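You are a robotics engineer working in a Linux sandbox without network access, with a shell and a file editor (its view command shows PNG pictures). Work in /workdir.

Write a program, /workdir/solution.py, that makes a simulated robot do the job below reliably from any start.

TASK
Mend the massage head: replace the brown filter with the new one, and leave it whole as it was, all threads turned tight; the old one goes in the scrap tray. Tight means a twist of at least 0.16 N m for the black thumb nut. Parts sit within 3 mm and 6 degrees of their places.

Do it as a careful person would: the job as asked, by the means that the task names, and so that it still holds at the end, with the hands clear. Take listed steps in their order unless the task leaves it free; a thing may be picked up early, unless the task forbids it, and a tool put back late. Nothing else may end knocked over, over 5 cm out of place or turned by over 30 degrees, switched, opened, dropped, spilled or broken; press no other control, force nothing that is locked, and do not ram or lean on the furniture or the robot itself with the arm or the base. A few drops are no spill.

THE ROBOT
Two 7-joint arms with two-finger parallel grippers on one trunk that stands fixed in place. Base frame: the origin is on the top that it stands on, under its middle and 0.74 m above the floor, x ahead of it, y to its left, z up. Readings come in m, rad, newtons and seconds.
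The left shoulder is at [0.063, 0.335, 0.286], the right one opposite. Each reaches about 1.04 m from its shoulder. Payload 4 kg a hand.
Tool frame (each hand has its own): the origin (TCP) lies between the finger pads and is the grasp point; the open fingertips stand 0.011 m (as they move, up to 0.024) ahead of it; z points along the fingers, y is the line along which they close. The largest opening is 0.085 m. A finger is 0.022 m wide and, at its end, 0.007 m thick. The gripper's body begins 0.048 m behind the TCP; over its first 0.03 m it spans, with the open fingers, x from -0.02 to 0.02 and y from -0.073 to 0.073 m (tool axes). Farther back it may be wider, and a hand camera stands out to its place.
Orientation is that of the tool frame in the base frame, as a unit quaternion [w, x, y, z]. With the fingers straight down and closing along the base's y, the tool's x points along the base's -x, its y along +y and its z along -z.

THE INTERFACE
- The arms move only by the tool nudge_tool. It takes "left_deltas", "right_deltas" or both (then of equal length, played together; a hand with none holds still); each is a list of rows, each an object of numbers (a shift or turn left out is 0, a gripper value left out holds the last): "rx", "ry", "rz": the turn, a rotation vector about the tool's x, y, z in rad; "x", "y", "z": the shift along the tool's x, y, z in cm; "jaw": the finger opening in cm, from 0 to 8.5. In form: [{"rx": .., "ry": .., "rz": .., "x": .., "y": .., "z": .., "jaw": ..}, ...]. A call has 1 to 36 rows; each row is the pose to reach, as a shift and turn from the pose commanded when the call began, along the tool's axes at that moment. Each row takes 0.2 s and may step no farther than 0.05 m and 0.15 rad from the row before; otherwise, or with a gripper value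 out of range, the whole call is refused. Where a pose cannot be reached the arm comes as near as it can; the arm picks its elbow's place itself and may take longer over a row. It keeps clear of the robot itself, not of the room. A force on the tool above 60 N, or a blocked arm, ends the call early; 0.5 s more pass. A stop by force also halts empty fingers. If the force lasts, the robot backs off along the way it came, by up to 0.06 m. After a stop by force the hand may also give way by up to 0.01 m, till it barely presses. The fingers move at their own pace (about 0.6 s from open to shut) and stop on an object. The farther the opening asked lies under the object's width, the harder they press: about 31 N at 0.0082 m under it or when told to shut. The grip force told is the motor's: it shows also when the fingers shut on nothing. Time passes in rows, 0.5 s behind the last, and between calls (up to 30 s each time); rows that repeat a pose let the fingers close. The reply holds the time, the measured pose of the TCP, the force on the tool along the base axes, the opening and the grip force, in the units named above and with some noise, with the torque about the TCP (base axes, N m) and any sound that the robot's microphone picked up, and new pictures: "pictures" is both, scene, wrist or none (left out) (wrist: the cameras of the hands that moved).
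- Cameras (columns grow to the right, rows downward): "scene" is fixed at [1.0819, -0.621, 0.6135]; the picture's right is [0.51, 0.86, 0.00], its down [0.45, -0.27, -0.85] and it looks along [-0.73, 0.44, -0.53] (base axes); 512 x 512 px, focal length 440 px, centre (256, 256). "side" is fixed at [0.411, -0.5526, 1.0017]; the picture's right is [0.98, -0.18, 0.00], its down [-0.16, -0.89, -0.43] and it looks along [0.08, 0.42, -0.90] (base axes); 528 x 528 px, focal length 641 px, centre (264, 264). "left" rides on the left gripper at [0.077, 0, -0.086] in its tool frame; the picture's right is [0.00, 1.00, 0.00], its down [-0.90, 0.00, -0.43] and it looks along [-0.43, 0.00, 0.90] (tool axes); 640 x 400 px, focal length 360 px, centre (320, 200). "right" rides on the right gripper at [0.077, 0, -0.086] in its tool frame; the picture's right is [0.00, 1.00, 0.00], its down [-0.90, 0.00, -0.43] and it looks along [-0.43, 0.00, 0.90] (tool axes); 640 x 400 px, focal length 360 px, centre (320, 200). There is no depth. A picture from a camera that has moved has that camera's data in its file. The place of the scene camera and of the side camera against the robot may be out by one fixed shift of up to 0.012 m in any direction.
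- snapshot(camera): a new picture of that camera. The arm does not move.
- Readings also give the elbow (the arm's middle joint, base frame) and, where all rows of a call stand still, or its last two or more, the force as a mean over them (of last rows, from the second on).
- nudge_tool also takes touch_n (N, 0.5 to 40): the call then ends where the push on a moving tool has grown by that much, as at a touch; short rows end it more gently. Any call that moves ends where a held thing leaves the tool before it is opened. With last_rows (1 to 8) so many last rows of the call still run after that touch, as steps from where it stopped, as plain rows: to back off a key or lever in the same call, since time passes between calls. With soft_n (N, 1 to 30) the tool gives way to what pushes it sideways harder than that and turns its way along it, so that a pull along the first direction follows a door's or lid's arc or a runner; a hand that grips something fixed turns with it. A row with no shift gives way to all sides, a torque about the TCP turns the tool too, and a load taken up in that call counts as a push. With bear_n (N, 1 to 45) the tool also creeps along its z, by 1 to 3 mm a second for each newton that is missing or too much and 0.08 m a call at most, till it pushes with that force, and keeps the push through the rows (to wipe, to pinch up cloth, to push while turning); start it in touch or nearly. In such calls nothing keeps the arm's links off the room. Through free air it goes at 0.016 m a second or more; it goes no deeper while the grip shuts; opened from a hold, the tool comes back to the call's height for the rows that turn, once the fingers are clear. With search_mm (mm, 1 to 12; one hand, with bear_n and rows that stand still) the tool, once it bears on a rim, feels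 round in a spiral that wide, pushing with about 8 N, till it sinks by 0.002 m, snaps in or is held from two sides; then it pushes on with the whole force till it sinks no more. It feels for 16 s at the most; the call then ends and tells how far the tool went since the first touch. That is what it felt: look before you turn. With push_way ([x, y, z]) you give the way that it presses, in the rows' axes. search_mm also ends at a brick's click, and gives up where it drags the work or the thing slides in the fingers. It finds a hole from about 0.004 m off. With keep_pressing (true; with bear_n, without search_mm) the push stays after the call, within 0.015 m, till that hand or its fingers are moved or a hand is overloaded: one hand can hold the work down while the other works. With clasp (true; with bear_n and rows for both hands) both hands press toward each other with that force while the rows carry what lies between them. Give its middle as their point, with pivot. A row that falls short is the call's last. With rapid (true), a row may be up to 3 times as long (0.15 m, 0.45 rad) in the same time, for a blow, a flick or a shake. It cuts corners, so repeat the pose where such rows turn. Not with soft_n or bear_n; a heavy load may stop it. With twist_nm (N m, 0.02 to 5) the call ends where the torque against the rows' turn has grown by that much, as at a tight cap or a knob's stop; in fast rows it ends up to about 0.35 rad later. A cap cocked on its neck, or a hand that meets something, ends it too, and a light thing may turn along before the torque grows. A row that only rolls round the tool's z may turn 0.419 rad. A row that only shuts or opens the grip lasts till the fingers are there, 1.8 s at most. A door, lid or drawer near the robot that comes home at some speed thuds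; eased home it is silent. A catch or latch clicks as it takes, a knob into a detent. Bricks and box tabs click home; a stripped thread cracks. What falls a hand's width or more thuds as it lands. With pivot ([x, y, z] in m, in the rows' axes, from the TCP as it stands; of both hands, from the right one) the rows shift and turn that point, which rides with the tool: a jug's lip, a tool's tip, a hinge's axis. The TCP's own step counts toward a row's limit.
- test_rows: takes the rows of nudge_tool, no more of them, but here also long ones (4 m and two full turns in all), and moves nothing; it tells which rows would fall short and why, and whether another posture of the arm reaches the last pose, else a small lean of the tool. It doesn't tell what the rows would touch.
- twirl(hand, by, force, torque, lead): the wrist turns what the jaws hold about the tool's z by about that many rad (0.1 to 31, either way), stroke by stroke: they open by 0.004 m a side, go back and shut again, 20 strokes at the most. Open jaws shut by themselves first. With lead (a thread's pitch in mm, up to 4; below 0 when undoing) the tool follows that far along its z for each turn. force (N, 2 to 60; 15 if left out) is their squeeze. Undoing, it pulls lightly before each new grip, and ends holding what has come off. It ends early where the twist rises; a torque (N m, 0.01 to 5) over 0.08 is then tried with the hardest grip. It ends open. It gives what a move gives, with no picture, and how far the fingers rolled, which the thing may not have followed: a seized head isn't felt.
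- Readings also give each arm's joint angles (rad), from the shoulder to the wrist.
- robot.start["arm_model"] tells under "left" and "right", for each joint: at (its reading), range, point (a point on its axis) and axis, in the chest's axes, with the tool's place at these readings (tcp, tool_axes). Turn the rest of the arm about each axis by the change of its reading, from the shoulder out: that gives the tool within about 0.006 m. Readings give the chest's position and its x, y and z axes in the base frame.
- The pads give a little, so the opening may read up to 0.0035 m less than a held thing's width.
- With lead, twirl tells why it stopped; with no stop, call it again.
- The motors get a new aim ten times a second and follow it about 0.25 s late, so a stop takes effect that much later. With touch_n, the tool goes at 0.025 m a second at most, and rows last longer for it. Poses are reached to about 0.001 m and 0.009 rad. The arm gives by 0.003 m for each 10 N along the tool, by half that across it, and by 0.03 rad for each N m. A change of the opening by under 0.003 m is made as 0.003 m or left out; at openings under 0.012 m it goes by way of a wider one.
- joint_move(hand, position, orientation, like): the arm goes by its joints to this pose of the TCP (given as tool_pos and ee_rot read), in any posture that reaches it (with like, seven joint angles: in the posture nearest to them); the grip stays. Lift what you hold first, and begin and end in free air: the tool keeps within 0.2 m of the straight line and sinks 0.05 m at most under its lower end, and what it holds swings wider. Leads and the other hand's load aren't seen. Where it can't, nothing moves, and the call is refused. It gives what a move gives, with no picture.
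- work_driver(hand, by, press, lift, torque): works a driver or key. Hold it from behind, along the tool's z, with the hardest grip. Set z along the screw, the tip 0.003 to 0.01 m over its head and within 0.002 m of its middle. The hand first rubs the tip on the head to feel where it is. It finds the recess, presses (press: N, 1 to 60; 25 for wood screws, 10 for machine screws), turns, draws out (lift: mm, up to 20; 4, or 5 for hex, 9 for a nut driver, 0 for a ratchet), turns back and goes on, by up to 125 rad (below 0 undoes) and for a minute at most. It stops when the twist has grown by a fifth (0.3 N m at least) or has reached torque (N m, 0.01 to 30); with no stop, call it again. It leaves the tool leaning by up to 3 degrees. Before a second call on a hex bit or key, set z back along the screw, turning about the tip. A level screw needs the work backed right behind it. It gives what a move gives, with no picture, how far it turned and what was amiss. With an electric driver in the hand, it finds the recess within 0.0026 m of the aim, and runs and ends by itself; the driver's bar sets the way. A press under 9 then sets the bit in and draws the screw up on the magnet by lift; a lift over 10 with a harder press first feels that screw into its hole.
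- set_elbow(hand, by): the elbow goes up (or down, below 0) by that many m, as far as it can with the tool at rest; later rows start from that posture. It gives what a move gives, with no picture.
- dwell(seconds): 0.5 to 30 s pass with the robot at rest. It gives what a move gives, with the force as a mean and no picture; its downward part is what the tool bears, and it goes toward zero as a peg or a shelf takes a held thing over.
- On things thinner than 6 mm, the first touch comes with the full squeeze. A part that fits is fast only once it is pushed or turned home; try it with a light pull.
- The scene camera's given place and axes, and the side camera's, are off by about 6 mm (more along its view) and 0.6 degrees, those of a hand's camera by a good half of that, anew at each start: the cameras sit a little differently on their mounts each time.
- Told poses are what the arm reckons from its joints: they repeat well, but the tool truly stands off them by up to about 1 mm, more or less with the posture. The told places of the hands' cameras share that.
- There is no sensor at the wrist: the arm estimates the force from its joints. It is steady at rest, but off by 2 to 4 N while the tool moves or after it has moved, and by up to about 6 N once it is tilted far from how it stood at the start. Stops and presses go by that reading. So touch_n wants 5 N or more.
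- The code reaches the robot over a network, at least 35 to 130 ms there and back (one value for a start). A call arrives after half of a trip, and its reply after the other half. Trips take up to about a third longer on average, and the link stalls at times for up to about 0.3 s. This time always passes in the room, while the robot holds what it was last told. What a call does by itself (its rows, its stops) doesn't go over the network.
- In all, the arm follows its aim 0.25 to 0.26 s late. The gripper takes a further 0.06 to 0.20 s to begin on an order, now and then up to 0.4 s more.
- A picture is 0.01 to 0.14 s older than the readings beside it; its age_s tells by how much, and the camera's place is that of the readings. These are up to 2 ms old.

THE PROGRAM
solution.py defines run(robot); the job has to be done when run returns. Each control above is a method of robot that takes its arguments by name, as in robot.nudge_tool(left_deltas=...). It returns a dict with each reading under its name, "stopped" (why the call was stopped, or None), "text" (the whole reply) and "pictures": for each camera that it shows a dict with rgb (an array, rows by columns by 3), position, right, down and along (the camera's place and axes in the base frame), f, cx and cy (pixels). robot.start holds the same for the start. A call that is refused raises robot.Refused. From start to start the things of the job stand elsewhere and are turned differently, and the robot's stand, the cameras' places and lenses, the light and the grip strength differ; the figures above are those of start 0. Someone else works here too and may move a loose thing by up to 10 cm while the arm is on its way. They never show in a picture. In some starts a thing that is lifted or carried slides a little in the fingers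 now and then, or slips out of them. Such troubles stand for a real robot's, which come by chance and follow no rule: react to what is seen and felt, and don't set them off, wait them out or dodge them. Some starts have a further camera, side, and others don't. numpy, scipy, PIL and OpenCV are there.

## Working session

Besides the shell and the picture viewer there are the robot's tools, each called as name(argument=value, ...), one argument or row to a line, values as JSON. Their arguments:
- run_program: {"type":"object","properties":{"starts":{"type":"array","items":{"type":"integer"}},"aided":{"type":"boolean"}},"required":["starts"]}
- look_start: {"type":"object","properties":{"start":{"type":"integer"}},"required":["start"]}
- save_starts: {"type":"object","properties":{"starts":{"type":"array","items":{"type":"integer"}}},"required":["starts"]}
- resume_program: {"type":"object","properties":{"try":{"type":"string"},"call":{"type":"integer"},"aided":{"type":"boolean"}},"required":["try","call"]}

Start 0 reads:
clock: 0.0
left_tool_pos: [0.4564, -0.0556, 0.3628]
left_ee_rot: [0.0, 0.0, 1.0, -0.001]
left_force: [0.1, 0.1, -0.4]
left_moment: [-0.04, 0.01, -0.01]
left_grip_width: 0.0851
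left_grasp_force: 0.0
left_joint angles: [0.543, 0.667, -0.583, 0.815, 0.351, 1.733, 2.182]
left_elbow: [0.2841, 0.2029, 0.619]
right_tool_pos: [0.4575, -0.5974, 0.3017]
right_ee_rot: [0.0, 0.0, 1.0, 0.0]
right_force: [0.0, 0.0, 0.0]
right_moment: [0.0, -0.01, 0.0]
right_grip_width: 0.0851
right_grasp_force: 0.0
right_joint angles: [-0.26, 0.44, 0.531, 1.358, -0.22, 1.403, -2.356]
right_elbow: [0.234, -0.3827, 0.6648]
chest position: [-0.0001, 0.0, 0.2858]
chest axes: [[1.0, 0.0, 0.0], [0.0, 1.0, 0.0], [0.0, 0.0, 1.0]]
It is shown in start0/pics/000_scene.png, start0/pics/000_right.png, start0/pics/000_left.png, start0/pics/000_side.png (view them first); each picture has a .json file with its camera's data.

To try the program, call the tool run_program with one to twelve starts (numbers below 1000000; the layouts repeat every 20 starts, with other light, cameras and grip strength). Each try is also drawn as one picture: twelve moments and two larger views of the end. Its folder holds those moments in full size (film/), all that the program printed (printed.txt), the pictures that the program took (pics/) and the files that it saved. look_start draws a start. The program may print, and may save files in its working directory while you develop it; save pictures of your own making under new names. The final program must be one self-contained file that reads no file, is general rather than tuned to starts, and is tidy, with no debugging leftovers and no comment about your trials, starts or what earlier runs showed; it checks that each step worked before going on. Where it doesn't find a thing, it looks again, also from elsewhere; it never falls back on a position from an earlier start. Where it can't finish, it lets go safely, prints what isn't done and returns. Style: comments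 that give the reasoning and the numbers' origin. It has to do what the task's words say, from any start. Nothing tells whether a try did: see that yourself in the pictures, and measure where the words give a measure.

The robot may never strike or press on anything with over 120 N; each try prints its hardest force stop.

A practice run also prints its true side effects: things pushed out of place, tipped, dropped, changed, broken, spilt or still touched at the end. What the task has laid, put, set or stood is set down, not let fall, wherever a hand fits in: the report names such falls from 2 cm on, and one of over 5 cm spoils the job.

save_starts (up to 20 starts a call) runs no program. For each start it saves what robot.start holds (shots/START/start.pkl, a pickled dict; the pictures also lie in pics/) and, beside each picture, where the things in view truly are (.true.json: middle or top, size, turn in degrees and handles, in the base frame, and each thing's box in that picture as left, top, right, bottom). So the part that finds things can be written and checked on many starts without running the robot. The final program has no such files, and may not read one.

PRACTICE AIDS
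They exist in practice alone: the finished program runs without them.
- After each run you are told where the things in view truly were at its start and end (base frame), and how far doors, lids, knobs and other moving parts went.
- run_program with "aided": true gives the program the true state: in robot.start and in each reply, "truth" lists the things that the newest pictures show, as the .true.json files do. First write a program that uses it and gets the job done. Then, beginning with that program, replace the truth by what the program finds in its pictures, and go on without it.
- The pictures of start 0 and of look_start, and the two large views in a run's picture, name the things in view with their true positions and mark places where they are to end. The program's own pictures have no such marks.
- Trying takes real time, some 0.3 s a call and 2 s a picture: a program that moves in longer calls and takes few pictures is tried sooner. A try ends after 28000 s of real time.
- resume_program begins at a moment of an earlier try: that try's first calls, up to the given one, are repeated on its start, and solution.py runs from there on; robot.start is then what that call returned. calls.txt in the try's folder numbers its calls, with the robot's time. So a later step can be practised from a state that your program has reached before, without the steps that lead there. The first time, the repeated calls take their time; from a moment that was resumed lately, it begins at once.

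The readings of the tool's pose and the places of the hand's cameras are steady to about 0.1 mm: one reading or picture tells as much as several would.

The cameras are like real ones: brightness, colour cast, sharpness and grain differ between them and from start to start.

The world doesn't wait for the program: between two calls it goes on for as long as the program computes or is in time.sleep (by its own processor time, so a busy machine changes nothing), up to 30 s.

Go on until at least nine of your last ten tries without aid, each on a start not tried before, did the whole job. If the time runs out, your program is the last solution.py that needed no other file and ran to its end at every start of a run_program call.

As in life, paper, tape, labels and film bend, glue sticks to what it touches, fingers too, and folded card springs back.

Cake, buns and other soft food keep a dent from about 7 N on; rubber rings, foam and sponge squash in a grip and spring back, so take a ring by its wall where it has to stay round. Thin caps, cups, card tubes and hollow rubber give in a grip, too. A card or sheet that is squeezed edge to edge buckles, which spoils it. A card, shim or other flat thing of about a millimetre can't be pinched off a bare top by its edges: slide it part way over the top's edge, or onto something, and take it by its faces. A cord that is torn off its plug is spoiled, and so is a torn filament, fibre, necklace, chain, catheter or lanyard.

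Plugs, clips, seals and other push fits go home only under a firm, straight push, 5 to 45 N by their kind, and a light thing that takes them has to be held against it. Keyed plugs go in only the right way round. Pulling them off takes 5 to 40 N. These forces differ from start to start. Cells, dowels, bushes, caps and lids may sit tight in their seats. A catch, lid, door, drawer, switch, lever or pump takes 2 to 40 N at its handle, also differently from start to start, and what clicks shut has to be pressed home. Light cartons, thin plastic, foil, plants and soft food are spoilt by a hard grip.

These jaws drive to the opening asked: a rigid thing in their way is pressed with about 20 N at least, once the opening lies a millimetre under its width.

```bash
cd /workdir; ls -laR . | head -50; cat start0/pics/*.json; nproc; python3 -c "import cv2, scipy, numpy; print(cv2.__version__, scipy.__version__, numpy.__version__)"
```

```text
.:
total 16
drwxr-xr-x  4 agent agent 4096 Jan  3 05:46 .
drwxr-xr-x 22 root  root  4096 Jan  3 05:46 ..
drwxr-xr-x  2 agent agent 4096 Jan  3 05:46 pics
drwxr-xr-x  3 agent agent 4096 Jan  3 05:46 start0

./pics:
total 8
drwxr-xr-x 2 agent agent 4096 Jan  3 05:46 .
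drwxr-xr-x 4 agent agent 4096 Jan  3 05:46 ..

./start0:
total 12
drwxr-xr-x 3 agent agent 4096 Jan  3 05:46 .
drwxr-xr-x 4 agent agent 4096 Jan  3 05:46 ..
drwxr-xr-x 2 agent agent 4096 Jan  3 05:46 pics

./start0/pics:
total 1592
drwxr-xr-x 2 agent agent   4096 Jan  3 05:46 .
drwxr-xr-x 3 agent agent   4096 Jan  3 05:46 ..
-rw-r--r-- 1 agent agent    196 Jan  1  1970 000_left.json
-rw-r--r-- 1 agent agent 391857 Jan  1  1970 000_left.png
-rw-r--r-- 1 agent agent    195 Jan  1  1970 000_right.json
-rw-r--r-- 1 agent agent 328690 Jan  1  1970 000_right.png
-rw-r--r-- 1 agent agent    197 Jan  1  1970 000_scene.json
-rw-r--r-- 1 agent agent 444753 Jan  1  1970 000_scene.png
-rw-r--r-- 1 agent agent    197 Jan  1  1970 000_side.json
-rw-r--r-- 1 agent agent 433840 Jan  1  1970 000_side.png
{"position": [0.3798, -0.0554, 0.4488], "right": [0.0003, 1.0, -0.002], "down": [0.9021, 0.0005, 0.4315], "along": [0.4315, -0.0019, -0.9021], "f": 360.2, "cx": 320.0, "cy": 200.0, "age_s": 0.042}{"position": [0.3811, -0.596, 0.3877], "right": [0.0006, 1.0, 0.0005], "down": [0.9027, -0.0008, 0.4303], "along": [0.4303, 0.0002, -0.9027], "f": 360.2, "cx": 320.0, "cy": 200.0, "age_s": 0.043}{"position": [1.0819, -0.621, 0.6135], "right": [0.5145, 0.8575, 0.0], "down": [0.4513, -0.2708, -0.8503], "along": [-0.7291, 0.4375, -0.5263], "f": 439.6, "cx": 256.0, "cy": 256.0, "age_s": 0.033}{"position": [0.411, -0.5526, 1.0017], "right": [0.9833, -0.182, 0.0], "down": [-0.1641, -0.8868, -0.4321], "along": [0.0786, 0.4249, -0.9018], "f": 640.8, "cx": 264.0, "cy": 264.0, "age_s": 0.097}2
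4.12.0 1.16.1 2.3.5
```

View /workdir/start0/pics/000_scene.png

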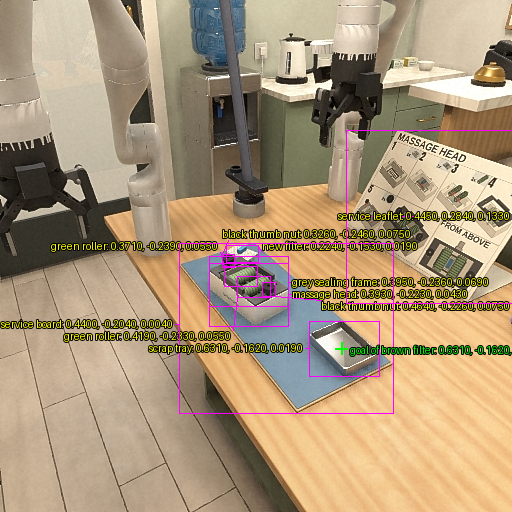

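View /workdir/start0/pics/000_side.png

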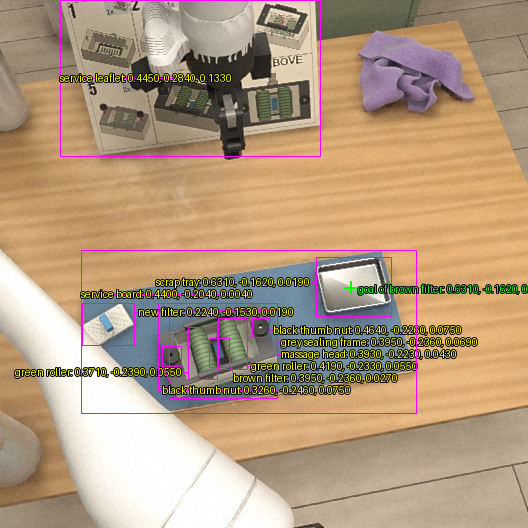

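View /workdir/start0/pics/000_left.png

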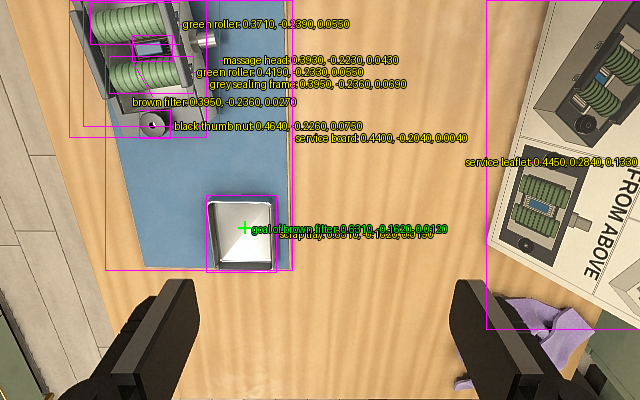

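View /workdir/start0/pics/000_right.png

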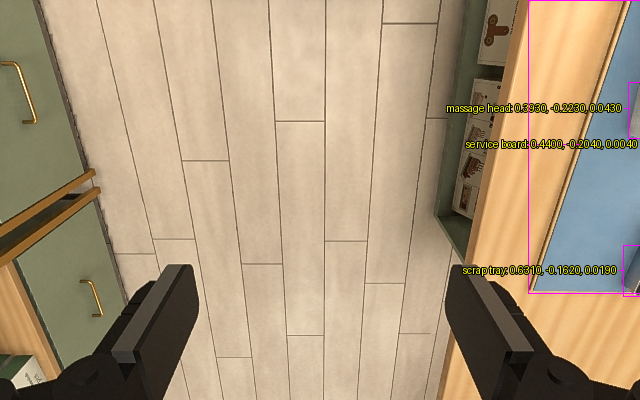

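save_starts(
  starts=[0,1,2,3,4,5,6,7,8,9,10,11,12,13,14,15,16,17,18,19],
)

```text
shots/0: start.pkl, pics/000_scene.true.json, pics/000_right.true.json, pics/000_left.true.json, pics/000_side.true.json
shots/1: start.pkl, pics/000_scene.true.json, pics/000_right.true.json, pics/000_left.true.json, pics/000_side.true.json
shots/2: start.pkl, pics/000_scene.true.json, pics/000_right.true.json, pics/000_left.true.json, pics/000_side.true.json
shots/3: start.pkl, pics/000_scene.true.json, pics/000_right.true.json, pics/000_left.true.json, pics/000_side.true.json
shots/4: start.pkl, pics/000_scene.true.json, pics/000_right.true.json, pics/000_left.true.json, pics/000_side.true.json
shots/5: start.pkl, pics/000_scene.true.json, pics/000_right.true.json, pics/000_left.true.json, pics/000_side.true.json
shots/6: start.pkl, pics/000_scene.true.json, pics/000_right.true.json, pics/000_left.true.json, pics/000_side.true.json
shots/7: start.pkl, pics/000_scene.true.json, pics/000_right.true.json, pics/000_left.true.json, pics/000_side.true.json
shots/8: start.pkl, pics/000_scene.true.json, pics/000_right.true.json, pics/000_left.true.json, pics/000_side.true.json
shots/9: start.pkl, pics/000_scene.true.json, pics/000_right.true.json, pics/000_left.true.json, pics/000_side.true.json
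shots/10: start.pkl, pics/000_scene.true.json, pics/000_right.true.json, pics/000_left.true.json, pics/000_side.true.json
shots/11: start.pkl, pics/000_scene.true.json, pics/000_right.true.json, pics/000_left.true.json, pics/000_side.true.json
shots/12: start.pkl, pics/000_scene.true.json, pics/000_right.true.json, pics/000_left.true.json, pics/000_side.true.json
shots/13: start.pkl, pics/000_scene.true.json, pics/000_right.true.json, pics/000_left.true.json, pics/000_side.true.json
shots/14: start.pkl, pics/000_scene.true.json, pics/000_right.true.json, pics/000_left.true.json, pics/000_side.true.json
shots/15: start.pkl, pics/000_scene.true.json, pics/000_right.true.json, pics/000_left.true.json, pics/000_side.true.json
shots/16: start.pkl, pics/000_scene.true.json, pics/000_right.true.json, pics/000_left.true.json, pics/000_side.true.json
start 17: the simulator could not run this start; take another
shots/18: start.pkl, pics/000_scene.true.json, pics/000_right.true.json, pics/000_left.true.json, pics/000_side.true.json
shots/19: start.pkl, pics/000_scene.true.json, pics/000_right.true.json, pics/000_left.true.json, pics/000_side.true.json
```

```bash
cd /workdir; ls shots/0 shots/0/pics; cat shots/0/pics/000_side.true.json; echo; python3 -c "
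import pickle
d=pickle.load(open('shots/0/start.pkl','rb'))
for k,v in d.items():
    if k=='pictures':
        for c,p in v.items(): print(c,{a:(b if a!='rgb' else b.shape) for a,b in p.items()})
    else: print(k,repr(v))
"
```

```text
shots/0:
pics
start.pkl

shots/0/pics:
000_left.json
000_left.png
000_left.true.json
000_right.json
000_right.png
000_right.true.json
000_scene.json
000_scene.png
000_scene.true.json
000_side.json
000_side.png
000_side.true.json
{"time_s": 0.0, "things": [{"name": "massage head", "centre": [0.393, -0.223, 0.043], "size": [0.164, 0.116, 0.07], "yaw": 8.0, "tilt": 0, "foot_top_z": [0.008, 0.078], "box": [169, 310, 277, 398]}, {"name": "new filter", "centre": [0.224, -0.153, 0.019], "size": [0.072, 0.044, 0.022], "yaw": 23.0, "tilt": 0, "foot_top_z": [0.008, 0.03], "box": [82, 303, 134, 345]}, {"name": "green roller", "centre": [0.371, -0.239, 0.055], "size": [0.028, 0.089, 0.028], "yaw": 8.0, "tilt": 0, "foot_top_z": [0.041, 0.069], "box": [188, 327, 217, 379]}, {"name": "green roller", "centre": [0.419, -0.233, 0.055], "size": [0.028, 0.089, 0.028], "yaw": 8.0, "tilt": 0, "foot_top_z": [0.041, 0.069], "box": [218, 318, 247, 369]}, {"name": "grey sealing frame", "centre": [0.395, -0.236, 0.069], "size": [0.164, 0.09, 0.018], "yaw": 8.0, "tilt": 0, "foot_top_z": [0.06, 0.078], "box": [158, 303, 277, 390]}, {"name": "black thumb nut", "centre": [0.326, -0.246, 0.075], "size": [0.027, 0.026, 0.02], "yaw": 8.0, "tilt": 0, "foot_top_z": [0.065, 0.085], "box": [162, 346, 181, 366]}, {"name": "black thumb nut", "centre": [0.464, -0.226, 0.075], "size": [0.027, 0.026, 0.02], "yaw": 8.0, "tilt": 0, "foot_top_z": [0.065, 0.085], "box": [252, 318, 269, 337]}, {"name": "brown filter", "centre": [0.395, -0.236, 0.027], "size": [0.072, 0.044, 0.022], "yaw":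 8.0, "tilt": 0, "foot_top_z": [0.016, 0.038], "box": [209, 338, 229, 367]}, {"name": "scrap tray", "top": [0.631, -0.162, 0.012], "size": [0.1, 0.076], "yaw": -1.0}, {"name": "service board", "centre": [0.44, -0.204, 0.004], "size": [0.52, 0.22, 0.008], "yaw": -1.0, "tilt": 0, "foot_top_z": [0.0, 0.008], "box": [81, 250, 416, 413]}, {"name": "scrap tray", "centre": [0.631, -0.162, 0.019], "size": [0.11, 0.085, 0.022], "yaw": -1.0, "tilt": 0, "foot_top_z": [0.008, 0.03], "box": [316, 257, 391, 316]}, {"name": "service leaflet", "centre": [0.445, 0.284, 0.133], "size": [0.42, 0.193, 0.265], "yaw": -1.0, "tilt": 0, "foot_top_z": [0.0, 0.265], "box": [60, 0, 320, 156]}]}
stopped None
text 'clock: 0.0\nleft_tool_pos: [0.4564, -0.0556, 0.3628]\nleft_ee_rot: [0.0, 0.0, 1.0, -0.001]\nleft_force: [0.1, 0.1, -0.4]\nleft_moment: [-0.04, 0.01, -0.01]\nleft_grip_width: 0.0851\nleft_grasp_force: 0.0\nleft_joint angles: [0.543, 0.667, -0.583, 0.815, 0.351, 1.733, 2.182]\nleft_elbow: [0.2841, 0.2029, 0.619]\nright_tool_pos: [0.4575, -0.5974, 0.3017]\nright_ee_rot: [0.0, 0.0, 1.0, 0.0]\nright_force: [0.0, 0.0, 0.0]\nright_moment: [0.0, -0.01, 0.0]\nright_grip_width: 0.0851\nright_grasp_force: 0.0\nright_joint angles: [-0.26, 0.44, 0.531, 1.358, -0.22, 1.403, -2.356]\nright_elbow: [0.234, -0.3827, 0.6648]\nchest position: [-0.0001, 0.0, 0.2858]\nchest axes: [[1.0, 0.0, 0.0], [0.0, 1.0, 0.0], [0.0, 0.0, 1.0]]'
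clock 0.0
left_tool_pos [0.4564, -0.0556, 0.3628]
left_ee_rot [0.0, 0.0, 1.0, -0.001]
left_force [0.1, 0.1, -0.4]
left_moment [-0.04, 0.01, -0.01]
left_grip_width 0.0851
left_grasp_force 0.0
left_joint angles [0.543, 0.667, -0.583, 0.815, 0.351, 1.733, 2.182]
left_elbow [0.2841, 0.2029, 0.619]
right_tool_pos [0.4575, -0.5974, 0.3017]
right_ee_rot [0.0, 0.0, 1.0, 0.0]
right_force [0.0, 0.0, 0.0]
right_moment [0.0, -0.01, 0.0]
right_grip_width 0.0851
right_grasp_force 0.0
right_joint angles [-0.26, 0.44, 0.531, 1.358, -0.22, 1.403, -2.356]
right_elbow [0.234, -0.3827, 0.6648]
chest position [-0.0001, 0.0, 0.2858]
chest axes [[1.0, 0.0, 0.0], [0.0, 1.0, 0.0], [0.0, 0.0, 1.0]]
scene {'position': array([ 1.0819, -0.621 ,  0.6135]), 'right': array([0.5145, 0.8575, 0.    ]), 'down': array([ 0.4513, -0.2708, -0.8503]), 'along': array([-0.7291,  0.4375, -0.5263]), 'f': 439.6, 'cx': 256.0, 'cy': 256.0, 'age_s': 0.033, 'rgb': (512, 512, 3)}
right {'position': array([ 0.3811, -0.596 ,  0.3877]), 'right': array([6.e-04, 1.e+00, 5.e-04]), 'down': array([ 9.027e-01, -8.000e-04,  4.303e-01]), 'along': array([ 4.303e-01,  2.000e-04, -9.027e-01]), 'f': 360.2, 'cx': 320.0, 'cy': 200.0, 'age_s': 0.043, 'rgb': (400, 640, 3)}
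left {'position': array([ 0.3798, -0.0554,  0.4488]), 'right': array([ 3.e-04,  1.e+00, -2.e-03]), 'down': array([9.021e-01, 5.000e-04, 4.315e-01]), 'along': array([ 0.4315, -0.0019, -0.9021]), 'f': 360.2, 'cx': 320.0, 'cy': 200.0, 'age_s': 0.042, 'rgb': (400, 640, 3)}
side {'position': array([ 0.411 , -0.5526,  1.0017]), 'right': array([ 0.9833, -0.182 ,  0.    ]), 'down': array([-0.1641, -0.8868, -0.4321]), 'along': array([ 0.0786,  0.4249, -0.9018]), 'f': 640.8, 'cx': 264.0, 'cy': 264.0, 'age_s': 0.097, 'rgb': (528, 528, 3)}
arm_model {'left': {'at': [0.54245, 0.66672, -0.58224, 0.81455, 0.35116, 1.73276, 2.18149], 'range': [[-3.05433, 3.05433], [-2.19911, 2.19911], [-3.05433, 3.05433], [0.03491, 2.53073], [-3.05433, 3.05433], [-2.04204, 2.04204], [-3.05433, 3.05433]], 'point': [[0.06, 0.33, -0.1283], [0.0628, 0.3346, 0.0], [0.1775, 0.2729, 0.1654], [0.2838, 0.2026, 0.3328], [0.3967, 0.031, 0.3691], [0.4565, -0.0547, 0.3864], [0.4564, -0.0552, 0.219]], 'axis': [[0.0, 0.0, -1.0], [0.5162, 0.8565, 0.0], [0.5297, -0.3193, 0.7858], [0.8013, 0.4923, -0.3401], [0.5659, -0.8081, 0.1635], [0.8192, 0.5735, -0.0008], [0.0006, -0.0023, -1.0]], 'slides': [False, False, False, False, False, False, False], 'tcp': [0.4565, -0.0555, 0.0769], 'tool_axes': [[-1.0, -0.0001, -0.0006], [-0.0001, 1.0, -0.0023], [0.0006, -0.0023, -1.0]]}, 'right': {'at': [-0.2604, 0.4393, 0.53093, 1.35752, -0.21974, 1.40359, -2.35567], 'range': [[-3.05433, 3.05433], [-2.19911, 2.19911], [-3.05433, 3.05433], [0.03491, 2.53073], [-3.05433, 3.05433], [-2.04204, 2.04204], [-3.05433, 3.05433]], 'point': [[0.06, -0.33, -0.1283], [0.0586, -0.3352, 0.0], [0.1434, -0.3644, 0.1904], [0.2341, -0.3829, 0.3795], [0.3836, -0.5237, 0.3433], [0.4575, -0.5975, 0.3256], [0.4575, -0.5974, 0.1582]], 'axis': [[0.0, 0.0, 1.0], [0.2574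, 0.9663, 0.0], [-0.4109, 0.1095, -0.9051], [0.6648, 0.7153, -0.2153], [-0.6966, 0.6977, 0.1669], [0.7076, 0.7066, -0.0005], [0.0007, -0.0001, 1.0]], 'slides': [False, False, False, False, False, False, False], 'tcp': [0.4574, -0.5974, 0.0161], 'tool_axes': [[-1.0, 0.0001, 0.0007], [0.0001, 1.0, 0.0001], [-0.0007, 0.0001, -1.0]]}}
```

```bash
cd /workdir; mkdir -p tmp; cat > summ.py <<'E'
import json,glob,pickle,os
from PIL import Image
S=[s for s in range(20) if os.path.exists(f'shots/{s}')]
for s in S:
    if not os.path.exists(f'shots/{s}/start.pkl'): continue
    d=pickle.load(open(f'shots/{s}/start.pkl','rb'))
    print('---',s,[k for k in('scene','side','left','right') if k in d],d['left_tool_pos'],d['right_tool_pos'],d['chest position'],d['scene']['position'], d['arm_model']['left']['point'][1])
    seen={}
    for f in glob.glob(f'shots/{s}/pics/*.true.json'):
        for t in json.load(open(f))['things']:
            if 'centre' in t: seen[(t['name'],tuple(t['centre']))]=t
    for k in sorted(seen):
        t=seen[k]; print('  ',t['name'],t['centre'],t['size'],t['yaw'],t['tilt'])
for cam in('scene','side'):
    W=Image.new('RGB',(5*400,4*400))
    for s in range(20):
        p=f'shots/{s}/pics/000_{cam}.png'
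        if os.path.exists(p): W.paste(Image.open(p).resize((400,400)),(s%5*400,s//5*400))
    W.save(f'tmp/all_{cam}.png')
E
python3 summ.py
```

```text
Traceback (most recent call last):
  File "/workdir/summ.py", line 7, in <module>
    print('---',s,[k for k in('scene','side','left','right') if k in d],d['left_tool_pos'],d['right_tool_pos'],d['chest position'],d['scene']['position'], d['arm_model']['left']['point'][1])
                                                                                                                                   ~^^^^^^^^^
KeyError: 'scene'
```

View /workdir/tmp/all_scene.png

```text
The path /workdir/tmp/all_scene.png does not exist. Please provide a valid path.
```

```bash
cd /workdir; sed -i "s/if k in d\]/if k in d['pictures']]/; s/d\['scene'\]/d['pictures']['scene']/" summ.py; python3 summ.py
```

```text
--- 0 ['scene', 'side', 'left', 'right'] [0.4564, -0.0556, 0.3628] [0.4575, -0.5974, 0.3017] [-0.0001, 0.0, 0.2858] [ 1.0819 -0.621   0.6135] [0.0628, 0.3346, 0.0]
   black thumb nut [0.326, -0.246, 0.075] [0.027, 0.026, 0.02] 8.0 0
   black thumb nut [0.464, -0.226, 0.075] [0.027, 0.026, 0.02] 8.0 0
   brown filter [0.395, -0.236, 0.027] [0.072, 0.044, 0.022] 8.0 0
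   green roller [0.371, -0.239, 0.055] [0.028, 0.089, 0.028] 8.0 0
   green roller [0.419, -0.233, 0.055] [0.028, 0.089, 0.028] 8.0 0
   grey sealing frame [0.395, -0.236, 0.069] [0.164, 0.09, 0.018] 8.0 0
   massage head [0.393, -0.223, 0.043] [0.164, 0.116, 0.07] 8.0 0
   new filter [0.224, -0.153, 0.019] [0.072, 0.044, 0.022] 23.0 0
   scrap tray [0.631, -0.162, 0.019] [0.11, 0.085, 0.022] -1.0 0
   service board [0.44, -0.204, 0.004] [0.52, 0.22, 0.008] -1.0 0
   service leaflet [0.445, 0.284, 0.133] [0.42, 0.193, 0.265] -1.0 0
--- 1 ['scene', 'side', 'left', 'right'] [0.4568, -0.0499, 0.3693] [0.3922, -0.4574, 0.3631] [0.0, 0.0001, 0.286] [ 1.3926 -0.9996  1.1487] [0.0639, 0.3337, 0.0]
   black thumb nut [0.405, -0.242, 0.075] [0.027, 0.026, 0.02] 8.0 0
   black thumb nut [0.544, -0.223, 0.075] [0.027, 0.026, 0.02] 8.0 0
   brown filter [0.474, -0.233, 0.027] [0.072, 0.044, 0.022] 8.0 0
   green roller [0.45, -0.236, 0.055] [0.028, 0.089, 0.028] 8.0 0
   green roller [0.498, -0.23, 0.055] [0.028, 0.089, 0.028] 8.0 0
   grey sealing frame [0.474, -0.233, 0.069] [0.164, 0.09, 0.018] 8.0 0
   massage head [0.472, -0.22, 0.043] [0.164, 0.116, 0.07] 8.0 0
   new filter [0.264, -0.237, 0.019] [0.072, 0.044, 0.022] 69.0 0
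   scrap tray [0.645, -0.159, 0.019] [0.11, 0.085, 0.022] 0.0 0
   service board [0.456, -0.205, 0.004] [0.52, 0.22, 0.008] 0.0 0
   service leaflet [0.459, 0.264, 0.133] [0.42, 0.193, 0.265] 0.0 0
--- 2 ['scene', 'side', 'left', 'right'] [0.4589, -0.0233, 0.3703] [0.4631, -0.5935, 0.2656] [-0.0, 0.0, 0.2857] [ 1.1325 -0.7659  1.0862] [0.0632, 0.3344, 0.0]
   black thumb nut [0.333, -0.245, 0.075] [0.027, 0.026, 0.02] 9.0 0
   black thumb nut [0.471, -0.223, 0.075] [0.027, 0.026, 0.02] 9.0 0
   brown filter [0.402, -0.234, 0.027] [0.072, 0.044, 0.022] 9.0 0
   green roller [0.378, -0.237, 0.055] [0.028, 0.089, 0.028] 9.0 0
   green roller [0.426, -0.23, 0.055] [0.028, 0.089, 0.028] 9.0 0
   grey sealing frame [0.402, -0.234, 0.069] [0.164, 0.09, 0.018] 9.0 0
   massage head [0.4, -0.221, 0.043] [0.164, 0.116, 0.07] 9.0 0
   new filter [0.145, -0.168, 0.018] [0.072, 0.044, 0.022] 12.0 9
   scrap tray [0.606, -0.169, 0.019] [0.11, 0.085, 0.022] -2.0 0
   service board [0.414, -0.207, 0.004] [0.52, 0.22, 0.008] -2.0 0
   service leaflet [0.526, 0.271, 0.133] [0.42, 0.193, 0.265] 2.0 0
--- 3 ['scene', 'side', 'left', 'right'] [0.5422, 0.0332, 0.2932] [0.4333, -0.4819, 0.2767] [0.0, 0.0, 0.2859] [ 1.2318 -0.4033  1.1364] [0.0621, 0.3349, 0.0]
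   black thumb nut [0.492, -0.238, 0.075] [0.027, 0.026, 0.02] -13.0 0
   black thumb nut [0.628, -0.27, 0.075] [0.027, 0.026, 0.02] -13.0 0
   brown filter [0.56, -0.254, 0.027] [0.072, 0.044, 0.022] -13.0 0
   green roller [0.537, -0.249, 0.055] [0.028, 0.089, 0.028] -13.0 0
   green roller [0.584, -0.259, 0.055] [0.028, 0.089, 0.028] -13.0 0
   grey sealing frame [0.56, -0.254, 0.069] [0.164, 0.09, 0.018] -13.0 0
   massage head [0.563, -0.241, 0.043] [0.164, 0.116, 0.07] -13.0 0
   new filter [0.319, -0.213, 0.019] [0.072, 0.044, 0.022] 79.0 0
   scrap tray [0.726, -0.184, 0.019] [0.11, 0.085, 0.022] -4.0 0
   service board [0.533, -0.217, 0.004] [0.52, 0.22, 0.008] -4.0 0
   service leaflet [0.5, 0.253, 0.133] [0.42, 0.193, 0.265] 1.0 0
--- 4 ['scene', 'side', 'left', 'right'] [0.4476, 0.107, 0.2809] [0.5193, -0.4374, 0.2735] [-0.0001, 0.0, 0.2857] [ 0.5122 -1.1013  1.4739] [0.0606, 0.3353, 0.0]
   black thumb nut [0.265, -0.171, 0.075] [0.027, 0.026, 0.02] 83.0 0
   black thumb nut [0.283, -0.032, 0.075] [0.027, 0.026, 0.02] 83.0 0
   brown filter [0.274, -0.101, 0.027] [0.072, 0.044, 0.022] 83.0 0
   green roller [0.271, -0.125, 0.055] [0.028, 0.089, 0.028] 83.0 0
   green roller [0.277, -0.077, 0.055] [0.028, 0.089, 0.028] 83.0 0
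   grey sealing frame [0.274, -0.101, 0.069] [0.164, 0.09, 0.018] 83.0 0
   massage head [0.261, -0.1, 0.043] [0.164, 0.116, 0.07] 83.0 0
   new filter [0.172, -0.337, 0.019] [0.072, 0.044, 0.022] 90.0 0
   scrap tray [0.195, 0.09, 0.019] [0.11, 0.085, 0.022] 90.0 0
   service board [0.24, -0.1, 0.004] [0.52, 0.22, 0.008] 90.0 0
--- 5 ['scene', 'side', 'left', 'right'] [0.5356, 0.0924, 0.2704] [0.4295, -0.3328, 0.3036] [0.0001, 0.0001, 0.2857] [0.0025 0.3831 0.8864] [0.061, 0.3353, 0.0]
   black thumb nut [0.278, -0.165, 0.075] [0.027, 0.026, 0.02] 85.0 0
   black thumb nut [0.289, -0.026, 0.075] [0.027, 0.026, 0.02] 85.0 0
   brown filter [0.284, -0.095, 0.027] [0.072, 0.044, 0.022] 85.0 0
   green roller [0.282, -0.119, 0.055] [0.028, 0.089, 0.028] 85.0 0
   green roller [0.285, -0.071, 0.055] [0.028, 0.089, 0.028] 85.0 0
   grey sealing frame [0.284, -0.095, 0.069] [0.164, 0.09, 0.018] 85.0 0
   massage head [0.271, -0.094, 0.043] [0.164, 0.116, 0.07] 85.0 0
   new filter [0.306, -0.278, 0.019] [0.072, 0.044, 0.022] 16.0 0
   scrap tray [0.212, 0.084, 0.019] [0.11, 0.085, 0.022] 93.0 0
   service board [0.268, -0.103, 0.004] [0.52, 0.22, 0.008] 93.0 0
--- 6 ['scene', 'side', 'left', 'right'] [0.5406, -0.0586, 0.2944] [0.4314, -0.517, 0.3167] [0.0, 0.0, 0.2859] [ 1.2189 -0.7233  0.9306] [0.0635, 0.3341, 0.0]
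   black thumb nut [0.321, -0.234, 0.075] [0.027, 0.026, 0.02] 11.0 0
   black thumb nut [0.458, -0.207, 0.075] [0.027, 0.026, 0.02] 11.0 0
   brown filter [0.389, -0.221, 0.027] [0.072, 0.044, 0.022] 11.0 0
   green roller [0.366, -0.225, 0.055] [0.028, 0.089, 0.028] 11.0 0
   green roller [0.413, -0.216, 0.055] [0.028, 0.089, 0.028] 11.0 0
   grey sealing frame [0.389, -0.221, 0.069] [0.164, 0.09, 0.018] 11.0 0
   massage head [0.387, -0.208, 0.043] [0.164, 0.116, 0.07] 11.0 0
   new filter [0.142, -0.124, 0.019] [0.072, 0.044, 0.022] 168.0 0
   scrap tray [0.59, -0.145, 0.019] [0.11, 0.085, 0.022] 0.0 0
   service board [0.4, -0.19, 0.004] [0.52, 0.22, 0.008] 0.0 0
   service leaflet [0.506, 0.256, 0.133] [0.42, 0.193, 0.265] -1.0 0
--- 7 ['scene', 'side', 'left', 'right'] [0.4587, 0.0339, 0.3703] [0.4114, -0.4732, 0.2763] [0.0, -0.0, 0.2859] [0.475  0.3456 0.7808] [0.063, 0.3345, 0.0]
   black thumb nut [0.284, -0.229, 0.075] [0.027, 0.026, 0.02] 85.0 0
   black thumb nut [0.296, -0.09, 0.075] [0.027, 0.026, 0.02] 85.0 0
   brown filter [0.29, -0.16, 0.027] [0.072, 0.044, 0.022] 85.0 0
   green roller [0.288, -0.183, 0.055] [0.028, 0.089, 0.028] 85.0 0
   green roller [0.292, -0.136, 0.055] [0.028, 0.089, 0.028] 85.0 0
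   grey sealing frame [0.29, -0.16, 0.069] [0.164, 0.09, 0.018] 85.0 0
   massage head [0.277, -0.158, 0.043] [0.164, 0.116, 0.07] 85.0 0
   new filter [0.272, -0.345, 0.019] [0.072, 0.044, 0.022] 17.0 0
   scrap tray [0.224, 0.076, 0.019] [0.11, 0.085, 0.022] 87.0 0
   service board [0.259, -0.116, 0.004] [0.52, 0.22, 0.008] 87.0 0
--- 8 ['scene', 'side', 'left', 'right'] [0.3651, 0.0911, 0.3679] [0.5187, -0.4179, 0.3121] [0.0001, -0.0002, 0.2858] [0.6347 0.7039 0.9723] [0.0621, 0.3349, 0.0]
   black thumb nut [0.279, -0.021, 0.075] [0.027, 0.026, 0.02] 92.0 0
   black thumb nut [0.284, -0.161, 0.075] [0.027, 0.026, 0.02] 92.0 0
   brown filter [0.281, -0.091, 0.027] [0.072, 0.044, 0.022] 92.0 0
   green roller [0.28, -0.067, 0.055] [0.028, 0.089, 0.028] 92.0 0
   green roller [0.282, -0.115, 0.055] [0.028, 0.089, 0.028] 92.0 0
   grey sealing frame [0.281, -0.091, 0.069] [0.164, 0.09, 0.018] 92.0 0
   massage head [0.268, -0.091, 0.043] [0.164, 0.116, 0.07] 92.0 0
   new filter [0.293, -0.287, 0.019] [0.072, 0.044, 0.022] 22.0 0
   scrap tray [0.225, 0.091, 0.019] [0.11, 0.085, 0.022] 87.0 0
   service board [0.261, -0.101, 0.004] [0.52, 0.22, 0.008] 87.0 0
--- 9 ['scene', 'side', 'left', 'right'] [0.542, 0.0371, 0.307] [0.5266, -0.3584, 0.2834] [0.0001, 0.0, 0.2858] [0.4436 0.6097 1.0916] [0.062, 0.335, 0.0]
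   black thumb nut [0.295, -0.185, 0.075] [0.027, 0.026, 0.02] 85.0 0
   black thumb nut [0.307, -0.045, 0.075] [0.027, 0.026, 0.02] 85.0 0
   brown filter [0.301, -0.115, 0.027] [0.072, 0.044, 0.022] 85.0 0
   green roller [0.299, -0.139, 0.055] [0.028, 0.089, 0.028] 85.0 0
   green roller [0.303, -0.091, 0.055] [0.028, 0.089, 0.028] 85.0 0
   grey sealing frame [0.301, -0.115, 0.069] [0.164, 0.09, 0.018] 85.0 0
   massage head [0.288, -0.114, 0.043] [0.164, 0.116, 0.07] 85.0 0
   new filter [0.266, -0.264, 0.019] [0.072, 0.044, 0.022] -124.0 0
   scrap tray [0.222, 0.046, 0.019] [0.11, 0.085, 0.022] 89.0 0
   service board [0.264, -0.145, 0.004] [0.52, 0.22, 0.008] 89.0 0
--- 10 ['scene', 'side', 'left', 'right'] [0.4599, -0.0076, 0.3703] [0.4538, -0.4886, 0.3653] [-0.0002, -0.0001, 0.2858] [ 0.9534 -0.2301  0.8496] [0.0634, 0.3342, 0.0]
   black thumb nut [0.354, -0.235, 0.075] [0.027, 0.026, 0.02] 3.0 0
   black thumb nut [0.494, -0.228, 0.075] [0.027, 0.026, 0.02] 3.0 0
   brown filter [0.424, -0.232, 0.027] [0.072, 0.044, 0.022] 3.0 0
   green roller [0.4, -0.233, 0.055] [0.028, 0.089, 0.028] 3.0 0
   green roller [0.448, -0.231, 0.055] [0.028, 0.089, 0.028] 3.0 0
   grey sealing frame [0.424, -0.232, 0.069] [0.164, 0.09, 0.018] 3.0 0
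   massage head [0.423, -0.219, 0.043] [0.164, 0.116, 0.07] 3.0 0
   new filter [0.278, -0.183, 0.019] [0.072, 0.044, 0.022] 32.0 0
   scrap tray [0.593, -0.19, 0.019] [0.11, 0.085, 0.022] -2.0 0
   service board [0.401, -0.228, 0.004] [0.52, 0.22, 0.008] -2.0 0
   service leaflet [0.44, 0.292, 0.133] [0.42, 0.193, 0.265] 0.0 0
--- 11 ['scene', 'side', 'left', 'right'] [0.4577, -0.0416, 0.3704] [0.3526, -0.5186, 0.368] [0.0, -0.0001, 0.2859] [ 0.8632 -0.7408  0.6536] [0.0637, 0.3339, 0.0]
   black thumb nut [0.311, -0.253, 0.075] [0.027, 0.026, 0.02] 2.0 0
   black thumb nut [0.451, -0.247, 0.075] [0.027, 0.026, 0.02] 2.0 0
   brown filter [0.381, -0.25, 0.027] [0.072, 0.044, 0.022] 2.0 0
   green roller [0.357, -0.251, 0.055] [0.028, 0.089, 0.028] 2.0 0
   green roller [0.405, -0.249, 0.055] [0.028, 0.089, 0.028] 2.0 0
   grey sealing frame [0.381, -0.25, 0.069] [0.164, 0.09, 0.018] 2.0 0
   massage head [0.381, -0.237, 0.043] [0.164, 0.116, 0.07] 2.0 0
   new filter [0.163, -0.195, 0.019] [0.072, 0.044, 0.022] 86.0 0
   scrap tray [0.607, -0.16, 0.019] [0.11, 0.085, 0.022] 2.0 0
   service board [0.419, -0.213, 0.004] [0.52, 0.22, 0.008] 2.0 0
   service leaflet [0.504, 0.264, 0.133] [0.42, 0.193, 0.265] -5.0 0
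--- 12 ['scene', 'side', 'left', 'right'] [0.4597, -0.0004, 0.3698] [0.4557, -0.517, 0.3404] [0.0, -0.0, 0.286] [ 1.0583 -0.4174  0.7547] [0.0634, 0.3342, 0.0]
   black thumb nut [0.35, -0.239, 0.075] [0.027, 0.026, 0.02] -11.0 0
   black thumb nut [0.487, -0.266, 0.075] [0.027, 0.026, 0.02] -11.0 0
   brown filter [0.419, -0.252, 0.027] [0.072, 0.044, 0.022] -11.0 0
   green roller [0.395, -0.248, 0.055] [0.028, 0.089, 0.028] -11.0 0
   green roller [0.442, -0.257, 0.055] [0.028, 0.089, 0.028] -11.0 0
   grey sealing frame [0.419, -0.252, 0.069] [0.164, 0.09, 0.018] -11.0 0
   massage head [0.421, -0.239, 0.043] [0.164, 0.116, 0.07] -11.0 0
   new filter [0.197, -0.168, 0.019] [0.072, 0.044, 0.022] -76.0 0
   scrap tray [0.632, -0.206, 0.019] [0.11, 0.085, 0.022] -3.0 0
   service board [0.441, -0.242, 0.004] [0.52, 0.22, 0.008] -3.0 0
   service leaflet [0.495, 0.283, 0.133] [0.42, 0.193, 0.265] 5.0 0
--- 13 ['scene', 'side', 'left', 'right'] [0.4241, 0.3404, 0.2916] [0.376, 0.0001, 0.2896] [-0.0, 0.0001, 0.2859] [-0.0908  0.0273  0.7928] [0.0558, 0.3267, 0.0]
   black thumb nut [0.339, 0.087, 0.075] [0.027, 0.026, 0.02] 38.0 0
   black thumb nut [0.449, 0.174, 0.075] [0.027, 0.026, 0.02] 38.0 0
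   brown filter [0.394, 0.131, 0.027] [0.072, 0.044, 0.022] 38.0 0
   green roller [0.375, 0.116, 0.055] [0.028, 0.089, 0.028] 38.0 0
   green roller [0.413, 0.146, 0.055] [0.028, 0.089, 0.028] 38.0 0
   grey sealing frame [0.394, 0.131, 0.069] [0.164, 0.09, 0.018] 38.0 0
   massage head [0.386, 0.141, 0.043] [0.164, 0.116, 0.07] 38.0 0
   new filter [0.281, -0.006, 0.019] [0.072, 0.044, 0.022] -70.0 0
   scrap tray [0.525, 0.291, 0.019] [0.11, 0.085, 0.022] 37.0 0
   service board [0.4, 0.141, 0.004] [0.52, 0.22, 0.008] 37.0 0
--- 14 ['scene', 'side', 'left', 'right'] [0.4489, 0.0988, 0.2974] [0.3864, -0.2498, 0.3639] [0.0001, -0.0001, 0.2857] [0.4802 0.4755 0.7119] [0.061, 0.3353, 0.0]
   black thumb nut [0.267, -0.171, 0.075] [0.027, 0.026, 0.02] 79.0 0
   black thumb nut [0.293, -0.034, 0.075] [0.027, 0.026, 0.02] 79.0 0
   brown filter [0.28, -0.103, 0.027] [0.072, 0.044, 0.022] 79.0 0
   green roller [0.275, -0.126, 0.055] [0.028, 0.089, 0.028] 79.0 0
   green roller [0.284, -0.079, 0.055] [0.028, 0.089, 0.028] 79.0 0
   grey sealing frame [0.28, -0.103, 0.069] [0.164, 0.09, 0.018] 79.0 0
   massage head [0.267, -0.1, 0.043] [0.164, 0.116, 0.07] 79.0 0
   new filter [0.237, -0.289, 0.019] [0.072, 0.044, 0.022] 125.0 0
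   scrap tray [0.216, 0.066, 0.019] [0.11, 0.085, 0.022] 89.0 0
   service board [0.257, -0.125, 0.004] [0.52, 0.22, 0.008] 89.0 0
--- 15 ['scene', 'side', 'left', 'right'] [0.4594, 0.0187, 0.3698] [0.4191, -0.4669, 0.3448] [0.0, -0.0, 0.2858] [0.6795 0.3696 0.5979] [0.0631, 0.3344, 0.0]
   black thumb nut [0.27, -0.081, 0.075] [0.027, 0.026, 0.02] 95.0 0
   black thumb nut [0.283, -0.22, 0.075] [0.027, 0.026, 0.02] 95.0 0
   brown filter [0.277, -0.151, 0.027] [0.072, 0.044, 0.022] 95.0 0
   green roller [0.274, -0.127, 0.055] [0.028, 0.089, 0.028] 95.0 0
   green roller [0.279, -0.175, 0.055] [0.028, 0.089, 0.028] 95.0 0
   grey sealing frame [0.277, -0.151, 0.069] [0.164, 0.09, 0.018] 95.0 0
   massage head [0.264, -0.152, 0.043] [0.164, 0.116, 0.07] 95.0 0
   new filter [0.253, -0.299, 0.019] [0.072, 0.044, 0.022] -25.0 0
   scrap tray [0.217, 0.043, 0.019] [0.11, 0.085, 0.022] 90.0 0
   service board [0.262, -0.147, 0.004] [0.52, 0.22, 0.008] 90.0 0
--- 16 ['scene', 'side', 'left', 'right'] [0.4592, 0.0086, 0.3704] [0.4247, -0.4612, 0.3646] [0.0, -0.0001, 0.2858] [ 1.4327 -0.6104  1.4312] [0.0633, 0.3342, 0.0]
   black thumb nut [0.439, -0.237, 0.075] [0.027, 0.026, 0.02] -9.0 0
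   black thumb nut [0.578, -0.258, 0.075] [0.027, 0.026, 0.02] -9.0 0
   brown filter [0.508, -0.248, 0.027] [0.072, 0.044, 0.022] -9.0 0
   green roller [0.485, -0.244, 0.055] [0.028, 0.089, 0.028] -9.0 0
   green roller [0.532, -0.251, 0.055] [0.028, 0.089, 0.028] -9.0 0
   grey sealing frame [0.508, -0.248, 0.069] [0.164, 0.09, 0.018] -9.0 0
   massage head [0.51, -0.235, 0.043] [0.164, 0.116, 0.07] -9.0 0
   new filter [0.359, -0.228, 0.019] [0.072, 0.044, 0.022] -52.0 0
   service board [0.531, -0.234, 0.004] [0.52, 0.22, 0.008] 4.0 0
   service leaflet [0.529, 0.268, 0.133] [0.42, 0.193, 0.265] 6.0 0
--- 18 ['scene', 'side', 'left', 'right'] [0.542, 0.0422, 0.3105] [0.4592, -0.3507, 0.2853] [-0.0, -0.0001, 0.286] [ 1.0328 -0.3335  0.8785] [0.0619, 0.335, 0.0]
   black thumb nut [0.51, -0.218, 0.075] [0.027, 0.026, 0.02] -6.0 0
   black thumb nut [0.649, -0.232, 0.075] [0.027, 0.026, 0.02] -6.0 0
   brown filter [0.579, -0.225, 0.027] [0.072, 0.044, 0.022] -6.0 0
   green roller [0.555, -0.223, 0.055] [0.028, 0.089, 0.028] -6.0 0
   green roller [0.603, -0.227, 0.055] [0.028, 0.089, 0.028] -6.0 0
   grey sealing frame [0.579, -0.225, 0.069] [0.164, 0.09, 0.018] -6.0 0
   massage head [0.581, -0.212, 0.043] [0.164, 0.116, 0.07] -6.0 0
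   new filter [0.337, -0.155, 0.019] [0.072, 0.044, 0.022] -24.0 0
   scrap tray [0.757, -0.163, 0.019] [0.11, 0.085, 0.022] -1.0 0
   service board [0.566, -0.204, 0.004] [0.52, 0.22, 0.008] -1.0 0
   service leaflet [0.491, 0.285, 0.133] [0.42, 0.193, 0.265] 0.0 0
--- 19 ['scene', 'side', 'left', 'right'] [0.4587, 0.0302, 0.371] [0.4532, -0.4872, 0.2763] [-0.0, 0.0, 0.2858] [ 1.2177 -0.403   0.6309] [0.0628, 0.3346, 0.0]
   black thumb nut [0.398, -0.237, 0.075] [0.027, 0.026, 0.02] -2.0 0
   black thumb nut [0.538, -0.242, 0.075] [0.027, 0.026, 0.02] -2.0 0
   brown filter [0.468, -0.239, 0.027] [0.072, 0.044, 0.022] -2.0 0
   green roller [0.444, -0.238, 0.055] [0.028, 0.089, 0.028] -2.0 0
   green roller [0.492, -0.24, 0.055] [0.028, 0.089, 0.028] -2.0 0
   grey sealing frame [0.468, -0.239, 0.069] [0.164, 0.09, 0.018] -2.0 0
   massage head [0.469, -0.226, 0.043] [0.164, 0.116, 0.07] -2.0 0
   new filter [0.31, -0.217, 0.019] [0.072, 0.044, 0.022] -93.0 0
   service board [0.517, -0.222, 0.004] [0.52, 0.22, 0.008] -6.0 0
   service leaflet [0.444, 0.272, 0.133] [0.42, 0.193, 0.265] 3.0 0
```

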